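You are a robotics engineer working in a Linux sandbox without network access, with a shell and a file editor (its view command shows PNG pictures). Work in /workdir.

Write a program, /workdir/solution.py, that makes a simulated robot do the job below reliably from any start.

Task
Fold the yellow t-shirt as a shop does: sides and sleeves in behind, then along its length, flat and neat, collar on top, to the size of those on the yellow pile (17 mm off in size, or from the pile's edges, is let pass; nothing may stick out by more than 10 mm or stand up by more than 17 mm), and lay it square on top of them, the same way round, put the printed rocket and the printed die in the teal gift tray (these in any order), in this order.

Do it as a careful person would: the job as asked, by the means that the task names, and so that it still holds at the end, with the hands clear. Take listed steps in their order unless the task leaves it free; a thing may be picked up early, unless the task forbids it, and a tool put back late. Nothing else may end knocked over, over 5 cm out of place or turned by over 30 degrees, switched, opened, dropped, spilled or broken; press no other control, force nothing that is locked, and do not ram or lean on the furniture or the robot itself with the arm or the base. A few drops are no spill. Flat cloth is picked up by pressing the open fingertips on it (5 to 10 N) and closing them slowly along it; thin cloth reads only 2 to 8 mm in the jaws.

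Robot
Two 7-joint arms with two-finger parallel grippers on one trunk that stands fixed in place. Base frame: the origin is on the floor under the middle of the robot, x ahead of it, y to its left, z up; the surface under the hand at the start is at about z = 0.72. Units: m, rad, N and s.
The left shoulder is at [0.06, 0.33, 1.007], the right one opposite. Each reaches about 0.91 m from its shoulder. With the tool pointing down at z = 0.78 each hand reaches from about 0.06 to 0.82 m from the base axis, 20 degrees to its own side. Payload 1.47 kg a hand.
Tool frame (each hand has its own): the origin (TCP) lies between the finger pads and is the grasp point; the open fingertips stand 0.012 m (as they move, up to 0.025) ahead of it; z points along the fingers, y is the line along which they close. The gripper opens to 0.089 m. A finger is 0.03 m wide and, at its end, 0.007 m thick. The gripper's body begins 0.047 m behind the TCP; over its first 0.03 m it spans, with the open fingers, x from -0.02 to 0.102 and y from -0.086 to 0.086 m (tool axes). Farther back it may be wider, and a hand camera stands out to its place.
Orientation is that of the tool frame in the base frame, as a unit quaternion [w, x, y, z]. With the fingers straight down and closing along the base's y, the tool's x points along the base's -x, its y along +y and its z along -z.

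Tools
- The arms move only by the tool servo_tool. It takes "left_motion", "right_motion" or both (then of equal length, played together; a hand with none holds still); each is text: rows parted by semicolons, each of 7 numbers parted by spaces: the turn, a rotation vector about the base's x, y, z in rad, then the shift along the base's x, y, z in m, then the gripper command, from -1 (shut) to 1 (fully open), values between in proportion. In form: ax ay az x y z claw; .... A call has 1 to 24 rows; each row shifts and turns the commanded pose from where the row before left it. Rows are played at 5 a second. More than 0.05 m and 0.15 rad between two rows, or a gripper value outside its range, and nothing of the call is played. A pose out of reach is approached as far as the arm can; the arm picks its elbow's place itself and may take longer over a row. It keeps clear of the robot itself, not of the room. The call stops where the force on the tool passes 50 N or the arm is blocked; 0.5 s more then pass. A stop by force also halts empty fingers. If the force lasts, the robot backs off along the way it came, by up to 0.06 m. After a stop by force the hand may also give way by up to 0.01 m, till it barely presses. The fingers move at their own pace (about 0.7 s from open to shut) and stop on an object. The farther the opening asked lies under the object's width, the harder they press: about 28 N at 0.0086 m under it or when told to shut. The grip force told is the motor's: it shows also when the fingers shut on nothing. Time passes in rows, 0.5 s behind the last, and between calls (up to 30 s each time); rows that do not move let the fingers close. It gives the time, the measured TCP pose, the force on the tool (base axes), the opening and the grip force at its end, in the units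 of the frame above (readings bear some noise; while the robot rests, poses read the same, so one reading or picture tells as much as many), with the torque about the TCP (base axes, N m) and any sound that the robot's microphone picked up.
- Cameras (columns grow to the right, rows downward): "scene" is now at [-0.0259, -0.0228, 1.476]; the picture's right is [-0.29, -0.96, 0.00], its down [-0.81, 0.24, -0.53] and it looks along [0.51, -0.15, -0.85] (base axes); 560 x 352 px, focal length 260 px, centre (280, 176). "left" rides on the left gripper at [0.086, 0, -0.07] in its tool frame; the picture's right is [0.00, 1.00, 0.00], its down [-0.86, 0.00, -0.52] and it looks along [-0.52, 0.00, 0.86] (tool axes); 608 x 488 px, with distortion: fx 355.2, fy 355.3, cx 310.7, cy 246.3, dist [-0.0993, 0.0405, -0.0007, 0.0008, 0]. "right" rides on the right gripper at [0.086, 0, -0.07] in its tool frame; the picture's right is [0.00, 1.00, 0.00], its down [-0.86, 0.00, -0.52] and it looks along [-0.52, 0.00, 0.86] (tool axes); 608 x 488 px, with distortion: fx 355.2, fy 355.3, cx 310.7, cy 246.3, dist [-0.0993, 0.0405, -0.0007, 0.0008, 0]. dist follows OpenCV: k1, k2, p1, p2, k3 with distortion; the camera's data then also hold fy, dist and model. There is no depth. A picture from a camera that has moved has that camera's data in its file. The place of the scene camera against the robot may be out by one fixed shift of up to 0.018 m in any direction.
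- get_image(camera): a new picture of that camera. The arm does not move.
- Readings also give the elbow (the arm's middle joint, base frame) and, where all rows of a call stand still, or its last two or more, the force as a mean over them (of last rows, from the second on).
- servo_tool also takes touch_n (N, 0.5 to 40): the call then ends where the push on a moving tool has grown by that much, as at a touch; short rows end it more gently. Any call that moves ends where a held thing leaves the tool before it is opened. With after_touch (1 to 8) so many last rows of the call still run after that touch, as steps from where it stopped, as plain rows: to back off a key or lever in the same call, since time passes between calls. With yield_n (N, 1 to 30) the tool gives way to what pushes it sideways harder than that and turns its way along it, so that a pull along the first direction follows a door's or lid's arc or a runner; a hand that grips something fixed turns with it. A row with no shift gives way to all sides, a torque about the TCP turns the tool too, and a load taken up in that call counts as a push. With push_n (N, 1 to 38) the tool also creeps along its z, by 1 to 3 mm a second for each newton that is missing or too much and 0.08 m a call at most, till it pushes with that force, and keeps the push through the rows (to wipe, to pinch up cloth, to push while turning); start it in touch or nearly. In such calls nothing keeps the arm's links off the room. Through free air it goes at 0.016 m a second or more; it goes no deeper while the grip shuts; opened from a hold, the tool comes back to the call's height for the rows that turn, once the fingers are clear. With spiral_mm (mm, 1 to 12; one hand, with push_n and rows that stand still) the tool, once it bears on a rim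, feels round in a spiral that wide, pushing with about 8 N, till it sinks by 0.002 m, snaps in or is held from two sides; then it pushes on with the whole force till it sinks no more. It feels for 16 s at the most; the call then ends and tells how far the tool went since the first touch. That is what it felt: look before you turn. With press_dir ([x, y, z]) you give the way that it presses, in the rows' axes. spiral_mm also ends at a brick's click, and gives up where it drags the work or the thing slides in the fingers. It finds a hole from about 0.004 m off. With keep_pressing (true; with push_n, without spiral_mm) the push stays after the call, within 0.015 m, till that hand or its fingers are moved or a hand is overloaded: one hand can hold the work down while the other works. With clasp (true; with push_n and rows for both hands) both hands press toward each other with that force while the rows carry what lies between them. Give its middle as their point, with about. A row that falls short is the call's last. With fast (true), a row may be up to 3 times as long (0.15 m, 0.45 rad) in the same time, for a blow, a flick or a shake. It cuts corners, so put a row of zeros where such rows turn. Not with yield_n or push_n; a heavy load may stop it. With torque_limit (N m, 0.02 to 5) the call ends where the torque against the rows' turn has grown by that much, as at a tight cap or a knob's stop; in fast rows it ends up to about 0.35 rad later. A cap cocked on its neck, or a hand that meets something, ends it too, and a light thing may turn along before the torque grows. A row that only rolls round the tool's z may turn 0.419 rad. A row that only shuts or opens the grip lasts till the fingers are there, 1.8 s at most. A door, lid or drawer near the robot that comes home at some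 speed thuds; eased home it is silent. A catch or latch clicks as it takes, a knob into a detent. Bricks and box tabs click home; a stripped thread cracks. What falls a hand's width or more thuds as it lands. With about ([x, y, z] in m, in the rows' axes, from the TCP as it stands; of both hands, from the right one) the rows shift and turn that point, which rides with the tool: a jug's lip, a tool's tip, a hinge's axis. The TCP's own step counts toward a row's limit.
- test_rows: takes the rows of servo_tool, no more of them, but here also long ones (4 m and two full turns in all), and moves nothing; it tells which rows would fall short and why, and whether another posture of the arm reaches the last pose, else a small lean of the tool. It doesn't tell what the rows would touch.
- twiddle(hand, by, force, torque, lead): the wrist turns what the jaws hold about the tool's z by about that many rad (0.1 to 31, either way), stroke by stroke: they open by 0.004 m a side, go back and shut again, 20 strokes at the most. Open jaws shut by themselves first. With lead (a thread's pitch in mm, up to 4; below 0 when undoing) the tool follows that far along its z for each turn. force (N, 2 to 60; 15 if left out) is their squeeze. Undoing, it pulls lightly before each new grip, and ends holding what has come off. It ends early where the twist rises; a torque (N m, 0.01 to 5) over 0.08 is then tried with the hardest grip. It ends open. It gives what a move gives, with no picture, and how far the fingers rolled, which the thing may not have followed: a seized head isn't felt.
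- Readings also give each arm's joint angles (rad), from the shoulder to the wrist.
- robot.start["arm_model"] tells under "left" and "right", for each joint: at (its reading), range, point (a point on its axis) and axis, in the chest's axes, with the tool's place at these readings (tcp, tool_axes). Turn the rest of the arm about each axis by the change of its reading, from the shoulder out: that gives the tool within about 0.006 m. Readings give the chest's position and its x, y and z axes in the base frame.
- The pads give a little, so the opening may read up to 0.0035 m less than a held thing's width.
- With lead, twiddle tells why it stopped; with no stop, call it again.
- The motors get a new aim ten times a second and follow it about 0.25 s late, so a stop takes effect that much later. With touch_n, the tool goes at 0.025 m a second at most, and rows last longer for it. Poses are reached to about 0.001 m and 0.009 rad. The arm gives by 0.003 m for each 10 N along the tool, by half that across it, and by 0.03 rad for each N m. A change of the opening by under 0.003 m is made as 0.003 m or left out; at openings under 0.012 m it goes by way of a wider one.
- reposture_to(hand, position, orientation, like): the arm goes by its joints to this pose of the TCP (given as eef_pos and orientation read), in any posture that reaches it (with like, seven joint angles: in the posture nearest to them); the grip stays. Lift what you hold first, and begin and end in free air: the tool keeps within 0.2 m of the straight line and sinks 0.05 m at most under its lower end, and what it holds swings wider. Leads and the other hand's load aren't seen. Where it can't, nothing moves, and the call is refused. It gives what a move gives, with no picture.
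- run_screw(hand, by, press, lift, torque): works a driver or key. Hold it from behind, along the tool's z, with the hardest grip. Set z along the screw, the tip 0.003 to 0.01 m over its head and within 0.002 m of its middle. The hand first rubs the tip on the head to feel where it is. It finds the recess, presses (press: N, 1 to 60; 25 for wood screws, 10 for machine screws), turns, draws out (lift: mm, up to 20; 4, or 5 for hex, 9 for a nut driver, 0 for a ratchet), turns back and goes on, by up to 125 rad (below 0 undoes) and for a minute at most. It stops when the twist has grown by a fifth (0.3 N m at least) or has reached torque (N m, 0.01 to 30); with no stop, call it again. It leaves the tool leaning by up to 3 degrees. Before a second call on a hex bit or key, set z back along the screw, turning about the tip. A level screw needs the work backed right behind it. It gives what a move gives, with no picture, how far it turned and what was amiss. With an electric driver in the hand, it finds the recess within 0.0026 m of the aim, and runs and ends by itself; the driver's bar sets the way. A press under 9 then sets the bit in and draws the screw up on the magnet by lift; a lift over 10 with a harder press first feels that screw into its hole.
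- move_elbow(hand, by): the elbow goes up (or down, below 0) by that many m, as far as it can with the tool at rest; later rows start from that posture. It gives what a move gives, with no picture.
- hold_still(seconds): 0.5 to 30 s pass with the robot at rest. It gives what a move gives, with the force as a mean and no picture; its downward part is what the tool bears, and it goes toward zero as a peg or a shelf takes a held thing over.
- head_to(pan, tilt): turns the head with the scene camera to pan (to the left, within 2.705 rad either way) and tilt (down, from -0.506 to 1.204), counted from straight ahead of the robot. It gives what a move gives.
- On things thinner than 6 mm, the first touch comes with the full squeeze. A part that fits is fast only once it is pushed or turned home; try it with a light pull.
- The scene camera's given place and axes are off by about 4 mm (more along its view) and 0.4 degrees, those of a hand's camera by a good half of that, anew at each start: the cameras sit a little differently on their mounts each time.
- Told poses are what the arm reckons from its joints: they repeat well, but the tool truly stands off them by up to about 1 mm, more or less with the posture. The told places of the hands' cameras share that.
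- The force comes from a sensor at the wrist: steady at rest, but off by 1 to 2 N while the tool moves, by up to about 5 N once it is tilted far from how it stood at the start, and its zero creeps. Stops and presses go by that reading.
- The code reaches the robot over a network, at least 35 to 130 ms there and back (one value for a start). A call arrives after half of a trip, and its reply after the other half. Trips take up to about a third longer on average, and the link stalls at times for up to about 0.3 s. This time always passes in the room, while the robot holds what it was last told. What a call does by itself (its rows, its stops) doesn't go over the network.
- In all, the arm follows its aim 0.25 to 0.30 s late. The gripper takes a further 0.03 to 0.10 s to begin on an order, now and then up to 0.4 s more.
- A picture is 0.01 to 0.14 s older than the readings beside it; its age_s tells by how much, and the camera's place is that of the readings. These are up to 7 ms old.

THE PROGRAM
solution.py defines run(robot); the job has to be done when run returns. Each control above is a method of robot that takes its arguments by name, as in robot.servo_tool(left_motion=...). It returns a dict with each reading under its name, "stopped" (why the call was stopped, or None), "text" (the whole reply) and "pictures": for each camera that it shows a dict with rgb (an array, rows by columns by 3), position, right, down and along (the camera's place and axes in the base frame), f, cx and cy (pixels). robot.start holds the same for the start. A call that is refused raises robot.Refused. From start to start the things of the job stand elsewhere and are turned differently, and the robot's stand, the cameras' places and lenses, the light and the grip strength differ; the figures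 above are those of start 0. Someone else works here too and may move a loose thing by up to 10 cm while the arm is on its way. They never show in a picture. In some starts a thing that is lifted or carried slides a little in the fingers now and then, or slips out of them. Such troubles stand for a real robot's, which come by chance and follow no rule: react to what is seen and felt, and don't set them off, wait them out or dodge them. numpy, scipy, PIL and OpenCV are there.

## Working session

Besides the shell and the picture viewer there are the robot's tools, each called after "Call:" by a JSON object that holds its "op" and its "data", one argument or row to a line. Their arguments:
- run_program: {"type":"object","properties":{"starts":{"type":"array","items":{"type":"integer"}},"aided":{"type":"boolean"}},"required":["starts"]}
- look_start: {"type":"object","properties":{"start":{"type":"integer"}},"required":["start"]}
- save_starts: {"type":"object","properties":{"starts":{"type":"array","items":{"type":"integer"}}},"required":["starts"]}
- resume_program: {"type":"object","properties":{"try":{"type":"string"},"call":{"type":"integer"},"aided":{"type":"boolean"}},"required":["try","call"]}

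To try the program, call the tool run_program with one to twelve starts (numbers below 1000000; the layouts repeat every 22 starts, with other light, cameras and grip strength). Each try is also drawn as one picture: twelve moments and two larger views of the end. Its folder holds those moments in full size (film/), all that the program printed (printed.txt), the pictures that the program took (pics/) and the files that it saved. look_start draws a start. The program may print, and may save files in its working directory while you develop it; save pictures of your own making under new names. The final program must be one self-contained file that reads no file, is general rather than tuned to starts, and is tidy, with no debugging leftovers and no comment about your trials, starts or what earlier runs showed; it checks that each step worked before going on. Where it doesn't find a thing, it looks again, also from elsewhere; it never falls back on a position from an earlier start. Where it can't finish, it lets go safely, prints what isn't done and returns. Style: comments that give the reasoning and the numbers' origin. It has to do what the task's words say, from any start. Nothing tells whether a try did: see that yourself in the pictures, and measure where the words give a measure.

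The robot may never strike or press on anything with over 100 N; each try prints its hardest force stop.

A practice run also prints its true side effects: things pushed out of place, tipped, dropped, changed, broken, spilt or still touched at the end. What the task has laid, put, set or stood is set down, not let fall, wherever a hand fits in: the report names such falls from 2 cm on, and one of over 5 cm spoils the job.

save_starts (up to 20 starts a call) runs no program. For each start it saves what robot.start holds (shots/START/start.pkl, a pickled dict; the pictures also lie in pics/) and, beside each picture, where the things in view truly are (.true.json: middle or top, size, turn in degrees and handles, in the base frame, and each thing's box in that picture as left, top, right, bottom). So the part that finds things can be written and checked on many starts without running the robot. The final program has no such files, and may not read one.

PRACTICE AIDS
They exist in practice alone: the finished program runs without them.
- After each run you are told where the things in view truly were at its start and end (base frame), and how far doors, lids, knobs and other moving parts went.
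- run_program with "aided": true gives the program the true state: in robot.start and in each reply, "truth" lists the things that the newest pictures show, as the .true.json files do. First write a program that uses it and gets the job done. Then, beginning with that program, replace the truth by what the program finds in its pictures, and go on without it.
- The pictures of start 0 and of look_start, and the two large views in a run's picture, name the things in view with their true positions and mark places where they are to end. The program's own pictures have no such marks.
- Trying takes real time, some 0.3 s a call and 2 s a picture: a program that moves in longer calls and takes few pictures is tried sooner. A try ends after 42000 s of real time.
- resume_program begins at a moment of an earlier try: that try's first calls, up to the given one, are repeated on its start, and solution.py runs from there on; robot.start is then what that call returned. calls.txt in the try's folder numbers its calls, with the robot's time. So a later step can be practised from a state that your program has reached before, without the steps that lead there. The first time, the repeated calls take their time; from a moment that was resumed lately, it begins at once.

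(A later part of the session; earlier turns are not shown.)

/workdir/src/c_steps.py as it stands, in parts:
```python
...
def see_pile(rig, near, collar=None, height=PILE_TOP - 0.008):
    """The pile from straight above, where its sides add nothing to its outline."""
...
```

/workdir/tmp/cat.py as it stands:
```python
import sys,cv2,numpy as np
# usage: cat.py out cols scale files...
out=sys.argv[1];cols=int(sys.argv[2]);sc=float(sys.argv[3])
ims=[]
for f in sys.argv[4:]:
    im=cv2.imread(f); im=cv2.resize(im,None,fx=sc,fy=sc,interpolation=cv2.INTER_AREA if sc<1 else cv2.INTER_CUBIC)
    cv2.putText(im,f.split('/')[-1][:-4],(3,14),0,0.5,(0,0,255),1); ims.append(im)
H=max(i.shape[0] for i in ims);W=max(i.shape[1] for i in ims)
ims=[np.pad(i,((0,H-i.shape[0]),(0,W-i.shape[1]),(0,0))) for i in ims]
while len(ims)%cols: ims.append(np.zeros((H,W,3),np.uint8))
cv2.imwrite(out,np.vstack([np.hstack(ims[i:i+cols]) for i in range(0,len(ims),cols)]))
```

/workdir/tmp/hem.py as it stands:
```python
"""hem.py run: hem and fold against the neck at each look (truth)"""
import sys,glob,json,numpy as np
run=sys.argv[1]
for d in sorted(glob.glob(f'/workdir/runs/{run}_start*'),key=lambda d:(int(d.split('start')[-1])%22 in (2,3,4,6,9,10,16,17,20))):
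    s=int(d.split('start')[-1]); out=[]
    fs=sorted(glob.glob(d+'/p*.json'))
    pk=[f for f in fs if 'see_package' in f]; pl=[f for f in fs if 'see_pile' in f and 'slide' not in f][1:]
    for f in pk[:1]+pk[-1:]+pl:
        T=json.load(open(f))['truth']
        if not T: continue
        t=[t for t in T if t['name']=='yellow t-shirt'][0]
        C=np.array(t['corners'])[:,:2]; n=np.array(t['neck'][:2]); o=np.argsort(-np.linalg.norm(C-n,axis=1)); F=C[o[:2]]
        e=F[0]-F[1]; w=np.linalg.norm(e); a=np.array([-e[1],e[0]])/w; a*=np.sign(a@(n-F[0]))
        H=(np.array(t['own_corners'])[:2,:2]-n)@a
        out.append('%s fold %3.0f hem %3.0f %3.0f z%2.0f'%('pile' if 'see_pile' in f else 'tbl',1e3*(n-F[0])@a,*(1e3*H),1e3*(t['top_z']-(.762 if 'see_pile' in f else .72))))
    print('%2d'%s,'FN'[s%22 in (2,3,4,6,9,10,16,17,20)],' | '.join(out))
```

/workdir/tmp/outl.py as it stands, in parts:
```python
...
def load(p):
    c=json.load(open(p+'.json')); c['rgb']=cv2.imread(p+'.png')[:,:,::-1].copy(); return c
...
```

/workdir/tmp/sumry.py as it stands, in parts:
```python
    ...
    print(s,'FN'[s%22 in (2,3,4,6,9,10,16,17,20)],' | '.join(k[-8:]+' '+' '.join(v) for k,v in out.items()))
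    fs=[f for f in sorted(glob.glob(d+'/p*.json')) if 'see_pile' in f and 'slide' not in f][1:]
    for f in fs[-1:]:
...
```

Call:
{"op": "run_program", "data": {
  "starts": [73,79,71,88,107,89,121,124,131,75,105,114],
  "aided": true
}}

```text
start 73: the program ran to its end; ended at 407 s after 238 calls; force stops 0; side effects: none; picture: runs/018_start73/film.png
truly, at the start (base frame, m): yellow t-shirt middle [0.626, -0.239, 0.722], its own corners (two of the hem, then the upper outer ends) [[0.401, -0.064, 0.722], [0.389, -0.397, 0.722], [0.731, -0.495, 0.723], [0.75, 0.009, 0.723]], the middle of its top edge [0.829, -0.247, 0.722], 100% lying open; printed rocket middle [0.43, 0.232, 0.751], turned -167.0 degrees; teal gift tray top [0.566, 0.166, 0.724], turned -90.0 degrees; printed die middle [0.397, 0.003, 0.734], turned 22.0 degrees; teal gift tray middle [0.566, 0.166, 0.735], turned -90.0 degrees
truly, at the end (base frame, m): yellow t-shirt middle [0.639, -0.649, 0.772], its own corners (two of the hem, then the upper outer ends) [[0.759, -0.659, 0.78], [0.724, -0.695, 0.77], [0.687, -0.628, 0.77], [0.626, -0.716, 0.777]], the middle of its top edge [0.742, -0.667, 0.772], 26% lying open; printed rocket middle [0.599, 0.168, 0.755], turned -167.0 degrees; teal gift tray top [0.566, 0.166, 0.724], turned -90.0 degrees; printed die middle [0.532, 0.168, 0.738], turned 90.0 degrees; teal gift tray middle [0.566, 0.166, 0.735], turned -90.0 degrees; folded yellow t-shirt middle [0.65, -0.654, 0.751], turned -111.0 degrees; folded yellow t-shirt middle [0.655, -0.655, 0.73], turned -113.0 degrees

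start 79: the program ran to its end; ended at 253 s after 145 calls; force stops 0; side effects: od pile was pushed out of place; picture: runs/018_start79/film.png
truly, at the start (base frame, m): yellow t-shirt middle [0.529, -0.202, 0.722], its own corners (two of the hem, then the upper outer ends) [[0.299, -0.033, 0.722], [0.296, -0.366, 0.722], [0.642, -0.455, 0.723], [0.646, 0.05, 0.723]], the middle of its top edge [0.732, -0.204, 0.722], 100% lying open; printed rocket middle [0.312, 0.079, 0.751], turned -13.0 degrees; teal gift tray top [0.597, 0.21, 0.724], turned -115.0 degrees; printed die middle [0.392, 0.127, 0.734], turned -139.0 degrees; teal gift tray middle [0.597, 0.21, 0.735], turned -115.0 degrees
truly, at the end (base frame, m): yellow t-shirt middle [0.37, -0.429, 0.781], its own corners (two of the hem, then the upper outer ends) [[0.459, -0.334, 0.783], [0.407, -0.4, 0.77], [0.369, -0.372, 0.788], [0.429, -0.458, 0.77]], the middle of its top edge [0.468, -0.448, 0.783], 22% lying open; printed rocket middle [0.312, 0.079, 0.751], turned -13.0 degrees; teal gift tray top [0.597, 0.21, 0.724], turned -115.0 degrees; printed die middle [0.392, 0.127, 0.734], turned -139.0 degrees; folded yellow t-shirt middle [0.402, -0.403, 0.751], turned -63.0 degrees; folded yellow t-shirt middle [0.41, -0.404, 0.73], turned -64.0 degrees; teal gift tray middle [0.597, 0.21, 0.735], turned -115.0 degrees
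  ( Trouble no print is seen on top of the pile ['onto_pile', 'see_pile'] )
Not done: laying it on the pile, putting the rocket and the die in the tray (no print is seen on top of the pile).

start 71: the program ran to its end; ended at 262 s after 144 calls; force stops 0; side effects: od pile was pushed out of place; picture: runs/018_start71/film.png
truly, at the start (base frame, m): yellow t-shirt middle [0.537, -0.181, 0.722], its own corners (two of the hem, then the upper outer ends) [[0.291, -0.037, 0.722], [0.322, -0.369, 0.722], [0.675, -0.422, 0.723], [0.627, 0.081, 0.723]], the middle of its top edge [0.739, -0.162, 0.722], 100% lying open; printed rocket middle [0.473, 0.209, 0.751], turned -41.0 degrees; teal gift tray top [0.662, 0.137, 0.724], turned -101.0 degrees; printed die middle [0.307, 0.114, 0.734], turned 125.0 degrees; teal gift tray middle [0.662, 0.137, 0.735], turned -101.0 degrees; folded yellow t-shirt middle [0.429, -0.581, 0.751], turned -99.0 degrees; folded yellow t-shirt middle [0.439, -0.585, 0.73], turned -102.0 degrees
truly, at the end (base frame, m): yellow t-shirt middle [0.384, -0.425, 0.774], its own corners (two of the hem, then the upper outer ends) [[0.483, -0.33, 0.773], [0.507, -0.398, 0.777], [0.368, -0.372, 0.787], [0.416, -0.448, 0.781]], the middle of its top edge [0.446, -0.46, 0.787], 27% lying open; printed rocket middle [0.473, 0.209, 0.751], turned -41.0 degrees; teal gift tray top [0.662, 0.137, 0.724], turned -101.0 degrees; printed die middle [0.307, 0.114, 0.734], turned 125.0 degrees; folded yellow t-shirt middle [0.41, -0.389, 0.751], turned -71.0 degrees; folded yellow t-shirt middle [0.419, -0.386, 0.73], turned -72.0 degrees; teal gift tray middle [0.662, 0.137, 0.735], turned -101.0 degrees
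  ( Trouble no print is seen on top of the pile ['onto_pile', 'see_pile'] )
Not done: laying it on the pile, putting the rocket and the die in the tray (no print is seen on top of the pile).

start 88: the program ran to its end; ended at 268 s after 133 calls; force stops 0; side effects: od pile was pushed out of place; picture: runs/018_start88/film.png
truly, at the start (base frame, m): yellow t-shirt middle [0.594, -0.193, 0.722], its own corners (two of the hem, then the upper outer ends) [[0.35, -0.046, 0.722], [0.377, -0.377, 0.722], [0.728, -0.436, 0.723], [0.689, 0.067, 0.723]], the middle of its top edge [0.796, -0.177, 0.722], 100% lying open; printed rocket middle [0.399, 0.188, 0.751], turned -85.0 degrees; teal gift tray top [0.536, 0.112, 0.724], turned -99.0 degrees; printed die middle [0.361, 0.057, 0.734], turned -140.0 degrees; teal gift tray middle [0.536, 0.112, 0.735], turned -99.0 degrees
truly, at the end (base frame, m): yellow t-shirt middle [0.629, -0.076, 0.731], its own corners (two of the hem, then the upper outer ends) [[0.528, -0.079, 0.727], [0.555, -0.138, 0.727], [0.573, -0.038, 0.733], [0.618, -0.131, 0.733]], the middle of its top edge [0.517, -0.116, 0.722], 28% lying open; printed rocket middle [0.399, 0.188, 0.751], turned -85.0 degrees; teal gift tray top [0.536, 0.112, 0.724], turned -99.0 degrees; printed die middle [0.361, 0.057, 0.734], turned -140.0 degrees; teal gift tray middle [0.536, 0.112, 0.735], turned -99.0 degrees; folded yellow t-shirt middle [0.395, -0.368, 0.751], turned -69.0 degrees; folded yellow t-shirt middle [0.405, -0.365, 0.73], turned -70.0 degrees
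  ( OutOfReach an arm cannot get where it is needed ['onto_pile', 'slide_pile'] )
  ( Trouble no yellow cloth is seen where it should lie ['see_pile', 'yellow_outline'] )
Not done: laying it on the pile, putting the rocket and the die in the tray (no yellow cloth is seen where it should lie).

start 107: the program ran to its end; ended at 411 s after 232 calls; force stops 0; side effects: none; picture: runs/018_start107/film.png
truly, at the start (base frame, m): yellow t-shirt middle [0.55, -0.247, 0.722], its own corners (two of the hem, then the upper outer ends) [[0.319, -0.08, 0.722], [0.318, -0.413, 0.722], [0.665, -0.499, 0.723], [0.665, 0.005, 0.723]], the middle of its top edge [0.753, -0.247, 0.722], 100% lying open; printed rocket middle [0.404, 0.224, 0.751], turned -169.0 degrees; teal gift tray top [0.703, 0.107, 0.724], turned -124.0 degrees; printed die middle [0.571, 0.123, 0.734], turned 48.0 degrees; teal gift tray middle [0.703, 0.107, 0.735], turned -124.0 degrees
truly, at the end (base frame, m): yellow t-shirt middle [0.633, -0.669, 0.772], its own corners (two of the hem, then the upper outer ends) [[0.747, -0.634, 0.783], [0.742, -0.703, 0.781], [0.645, -0.611, 0.77], [0.659, -0.72, 0.777]], the middle of its top edge [0.73, -0.653, 0.778], 27% lying open; printed rocket middle [0.73, 0.087, 0.755], turned -171.0 degrees; teal gift tray top [0.703, 0.107, 0.724], turned -124.0 degrees; printed die middle [0.675, 0.128, 0.738], turned 57.0 degrees; teal gift tray middle [0.703, 0.107, 0.735], turned -124.0 degrees; folded yellow t-shirt middle [0.642, -0.674, 0.751], turned -81.0 degrees

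start 89: the program ran to its end; ended at 473 s after 274 calls; force stops 0; side effects: none; picture: runs/018_start89/film.png
truly, at the start (base frame, m): yellow t-shirt middle [0.563, -0.206, 0.722], its own corners (two of the hem, then the upper outer ends) [[0.33, -0.041, 0.722], [0.333, -0.374, 0.722], [0.68, -0.457, 0.723], [0.676, 0.047, 0.723]], the middle of its top edge [0.766, -0.204, 0.722], 100% lying open; printed rocket middle [0.331, 0.102, 0.751], turned -175.0 degrees; teal gift tray top [0.494, 0.213, 0.724], turned -99.0 degrees; printed die middle [0.455, 0.04, 0.734], turned -179.0 degrees; teal gift tray middle [0.494, 0.213, 0.735], turned -99.0 degrees; folded yellow t-shirt middle [0.513, -0.597, 0.751], turned -93.0 degrees; folded yellow t-shirt middle [0.523, -0.597, 0.73], turned -96.0 degrees
truly, at the end (base frame, m): yellow t-shirt middle [0.505, -0.594, 0.772], its own corners (two of the hem, then the upper outer ends) [[0.613, -0.564, 0.773], [0.603, -0.617, 0.771], [0.53, -0.541, 0.771], [0.527, -0.648, 0.775]], the middle of its top edge [0.61, -0.596, 0.77], 26% lying open; printed rocket middle [0.526, 0.205, 0.755], turned -154.0 degrees; teal gift tray top [0.494, 0.213, 0.724], turned -99.0 degrees; printed die middle [0.459, 0.218, 0.738], turned 171.0 degrees; teal gift tray middle [0.494, 0.213, 0.735], turned -99.0 degrees; folded yellow t-shirt middle [0.523, -0.596, 0.751], turned -93.0 degrees; folded yellow t-shirt middle [0.529, -0.602, 0.73], turned -95.0 degrees

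start 121: the program ran to its end; ended at 506 s after 277 calls; force stops 0; side effects: none; picture: runs/018_start121/film.png
truly, at the start (base frame, m): yellow t-shirt middle [0.546, -0.2, 0.722], its own corners (two of the hem, then the upper outer ends) [[0.315, -0.033, 0.722], [0.315, -0.366, 0.722], [0.661, -0.452, 0.723], [0.661, 0.053, 0.723]], the middle of its top edge [0.749, -0.2, 0.722], 100% lying open; printed rocket middle [0.312, 0.064, 0.751], turned -137.0 degrees; teal gift tray top [0.603, 0.189, 0.724], turned -111.0 degrees; printed die middle [0.424, 0.038, 0.734], turned 105.0 degrees; teal gift tray middle [0.603, 0.189, 0.735], turned -111.0 degrees
truly, at the end (base frame, m): yellow t-shirt middle [0.621, -0.602, 0.772], its own corners (two of the hem, then the upper outer ends) [[0.726, -0.633, 0.77], [0.7, -0.669, 0.771], [0.671, -0.571, 0.77], [0.609, -0.66, 0.776]], the middle of its top edge [0.713, -0.653, 0.774], 26% lying open; printed rocket middle [0.636, 0.173, 0.755], turned -98.0 degrees; teal gift tray top [0.603, 0.189, 0.724], turned -111.0 degrees; printed die middle [0.573, 0.204, 0.738], turned 159.0 degrees; teal gift tray middle [0.603, 0.189, 0.735], turned -111.0 degrees; folded yellow t-shirt middle [0.634, -0.615, 0.751], turned -117.0 degrees; folded yellow t-shirt middle [0.637, -0.613, 0.73], turned -117.0 degrees

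start 124: the program ran to its end; ended at 416 s after 237 calls; force stops 0; side effects: none; picture: runs/018_start124/film.png
truly, at the start (base frame, m): yellow t-shirt middle [0.464, -0.149, 0.722], its own corners (two of the hem, then the upper outer ends) [[0.233, 0.018, 0.722], [0.232, -0.315, 0.722], [0.578, -0.401, 0.723], [0.58, 0.103, 0.723]], the middle of its top edge [0.667, -0.149, 0.722], 100% lying open; printed rocket middle [0.407, 0.195, 0.751], turned -94.0 degrees; teal gift tray top [0.554, 0.191, 0.724], turned -96.0 degrees; printed die middle [0.303, 0.084, 0.734], turned 93.0 degrees; teal gift tray middle [0.554, 0.191, 0.735], turned -96.0 degrees
truly, at the end (base frame, m): yellow t-shirt middle [0.564, -0.58, 0.773], its own corners (two of the hem, then the upper outer ends) [[0.667, -0.558, 0.78], [0.659, -0.612, 0.775], [0.601, -0.526, 0.771], [0.595, -0.634, 0.776]], the middle of its top edge [0.669, -0.585, 0.778], 25% lying open; printed rocket middle [0.593, 0.183, 0.755], turned -70.0 degrees; teal gift tray top [0.554, 0.191, 0.724], turned -96.0 degrees; printed die middle [0.52, 0.196, 0.738], turned 173.0 degrees; teal gift tray middle [0.554, 0.191, 0.735], turned -96.0 degrees; folded yellow t-shirt middle [0.582, -0.582, 0.751], turned -96.0 degrees; folded yellow t-shirt middle [0.587, -0.589, 0.73], turned -97.0 degrees

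start 131: the program ran to its end; ended at 411 s after 243 calls; force stops 0; side effects: none; picture: runs/018_start131/film.png
truly, at the start (base frame, m): yellow t-shirt middle [0.524, -0.201, 0.722], its own corners (two of the hem, then the upper outer ends) [[0.288, -0.04, 0.722], [0.297, -0.373, 0.722], [0.646, -0.45, 0.723], [0.632, 0.055, 0.723]], the middle of its top edge [0.727, -0.195, 0.722], 100% lying open; printed rocket middle [0.327, 0.175, 0.751], turned 106.0 degrees; teal gift tray top [0.596, 0.189, 0.724], turned -62.0 degrees; printed die middle [0.319, 0.023, 0.734], turned 162.0 degrees; teal gift tray middle [0.596, 0.189, 0.735], turned -62.0 degrees
truly, at the end (base frame, m): yellow t-shirt middle [0.48, -0.61, 0.773], its own corners (two of the hem, then the upper outer ends) [[0.579, -0.571, 0.77], [0.582, -0.616, 0.772], [0.494, -0.553, 0.771], [0.51, -0.66, 0.775]], the middle of its top edge [0.584, -0.595, 0.77], 25% lying open; printed rocket middle [0.623, 0.201, 0.755], turned -134.0 degrees; teal gift tray top [0.596, 0.189, 0.724], turned -62.0 degrees; printed die middle [0.563, 0.17, 0.738], turned -152.0 degrees; teal gift tray middle [0.596, 0.189, 0.735], turned -62.0 degrees; folded yellow t-shirt middle [0.496, -0.609, 0.751], turned -82.0 degrees; folded yellow t-shirt middle [0.506, -0.606, 0.73], turned -85.0 degrees
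  ( Missed the rocket does not stand where it was seen ['fill_tray', 'put_in_tray'] )

start 75: the program ran to its end; ended at 442 s after 252 calls; force stops 0; side effects: none; picture: runs/018_start75/film.png
truly, at the start (base frame, m): yellow t-shirt middle [0.574, 0.241, 0.722], its own corners (two of the hem, then the upper outer ends) [[0.795, 0.062, 0.722], [0.815, 0.394, 0.722], [0.474, 0.5, 0.723], [0.445, -0.004, 0.723]], the middle of its top edge [0.371, 0.253, 0.722], 100% lying open; printed rocket middle [0.618, 0.003, 0.751], turned -72.0 degrees; teal gift tray top [0.504, -0.152, 0.724], turned 108.0 degrees; printed die middle [0.676, -0.121, 0.734], turned -53.0 degrees; teal gift tray middle [0.504, -0.152, 0.735], turned 108.0 degrees
truly, at the end (base frame, m): yellow t-shirt middle [0.685, 0.676, 0.774], its own corners (two of the hem, then the upper outer ends) [[0.58, 0.658, 0.769], [0.602, 0.719, 0.772], [0.674, 0.672, 0.767], [0.663, 0.704, 0.778]], the middle of its top edge [0.579, 0.701, 0.763], 28% lying open; printed rocket middle [0.47, -0.167, 0.755], turned -84.0 degrees; teal gift tray top [0.504, -0.152, 0.724], turned 108.0 degrees; printed die middle [0.538, -0.14, 0.738], turned -72.0 degrees; teal gift tray middle [0.504, -0.152, 0.735], turned 108.0 degrees

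start 105: the program ran to its end; ended at 416 s after 222 calls; force stops 0; side effects: od pile was pushed out of place; picture: runs/018_start105/film.png
truly, at the start (base frame, m): yellow t-shirt middle [0.628, 0.297, 0.722], its own corners (two of the hem, then the upper outer ends) [[0.869, 0.145, 0.722], [0.849, 0.478, 0.722], [0.498, 0.542, 0.723], [0.529, 0.039, 0.723]], the middle of its top edge [0.425, 0.285, 0.722], 100% lying open; printed rocket middle [0.67, -0.055, 0.751], turned -35.0 degrees; teal gift tray top [0.445, -0.041, 0.724], turned 78.0 degrees; printed die middle [0.714, 0.015, 0.734], turned 31.0 degrees; teal gift tray middle [0.445, -0.041, 0.735], turned 78.0 degrees
truly, at the end (base frame, m): yellow t-shirt middle [0.593, 0.574, 0.772], its own corners (two of the hem, then the upper outer ends) [[0.513, 0.521, 0.769], [0.505, 0.6, 0.773], [0.54, 0.641, 0.772], [0.56, 0.618, 0.781]], the middle of its top edge [0.495, 0.578, 0.763], 28% lying open; printed rocket middle [0.67, -0.055, 0.751], turned -35.0 degrees; teal gift tray top [0.445, -0.041, 0.724], turned 78.0 degrees; printed die middle [0.714, 0.015, 0.734], turned 31.0 degrees; folded yellow t-shirt middle [0.578, 0.578, 0.751], turned 95.0 degrees; folded yellow t-shirt middle [0.57, 0.574, 0.73], turned 95.0 degrees; teal gift tray middle [0.445, -0.041, 0.735], turned 78.0 degrees
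  ( Trouble the pile is not back in its place ['onto_pile'] )
Not done: laying it on the pile, putting the rocket and the die in the tray (the pile is not back in its place).

start 114: the program ran to its end; ended at 471 s after 274 calls; force stops 0; side effects: none; picture: runs/018_start114/film.png
truly, at the start (base frame, m): yellow t-shirt middle [0.607, 0.274, 0.722], its own corners (two of the hem, then the upper outer ends) [[0.848, 0.121, 0.722], [0.828, 0.454, 0.722], [0.477, 0.518, 0.723], [0.508, 0.015, 0.723]], the middle of its top edge [0.404, 0.261, 0.722], 100% lying open; printed rocket middle [0.648, -0.04, 0.751], turned 0.0 degrees; teal gift tray top [0.53, -0.119, 0.724], turned 11.0 degrees; printed die middle [0.669, 0.046, 0.734], turned -153.0 degrees; folded yellow t-shirt middle [0.601, 0.702, 0.751], turned 102.0 degrees; folded yellow t-shirt middle [0.591, 0.689, 0.73], turned 99.0 degrees
truly, at the end (base frame, m): yellow t-shirt middle [0.62, 0.698, 0.773], its own corners (two of the hem, then the upper outer ends) [[0.543, 0.636, 0.769], [0.535, 0.699, 0.771], [0.561, 0.699, 0.773], [0.581, 0.724, 0.778]], the middle of its top edge [0.513, 0.674, 0.763], 29% lying open; printed rocket middle [0.534, -0.148, 0.755], turned 72.0 degrees; teal gift tray top [0.53, -0.119, 0.724], turned 11.0 degrees; printed die middle [0.521, -0.08, 0.738], turned -80.0 degrees; teal gift tray middle [0.53, -0.119, 0.735], turned 11.0 degrees; folded yellow t-shirt middle [0.612, 0.689, 0.751], turned 103.0 degrees
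```

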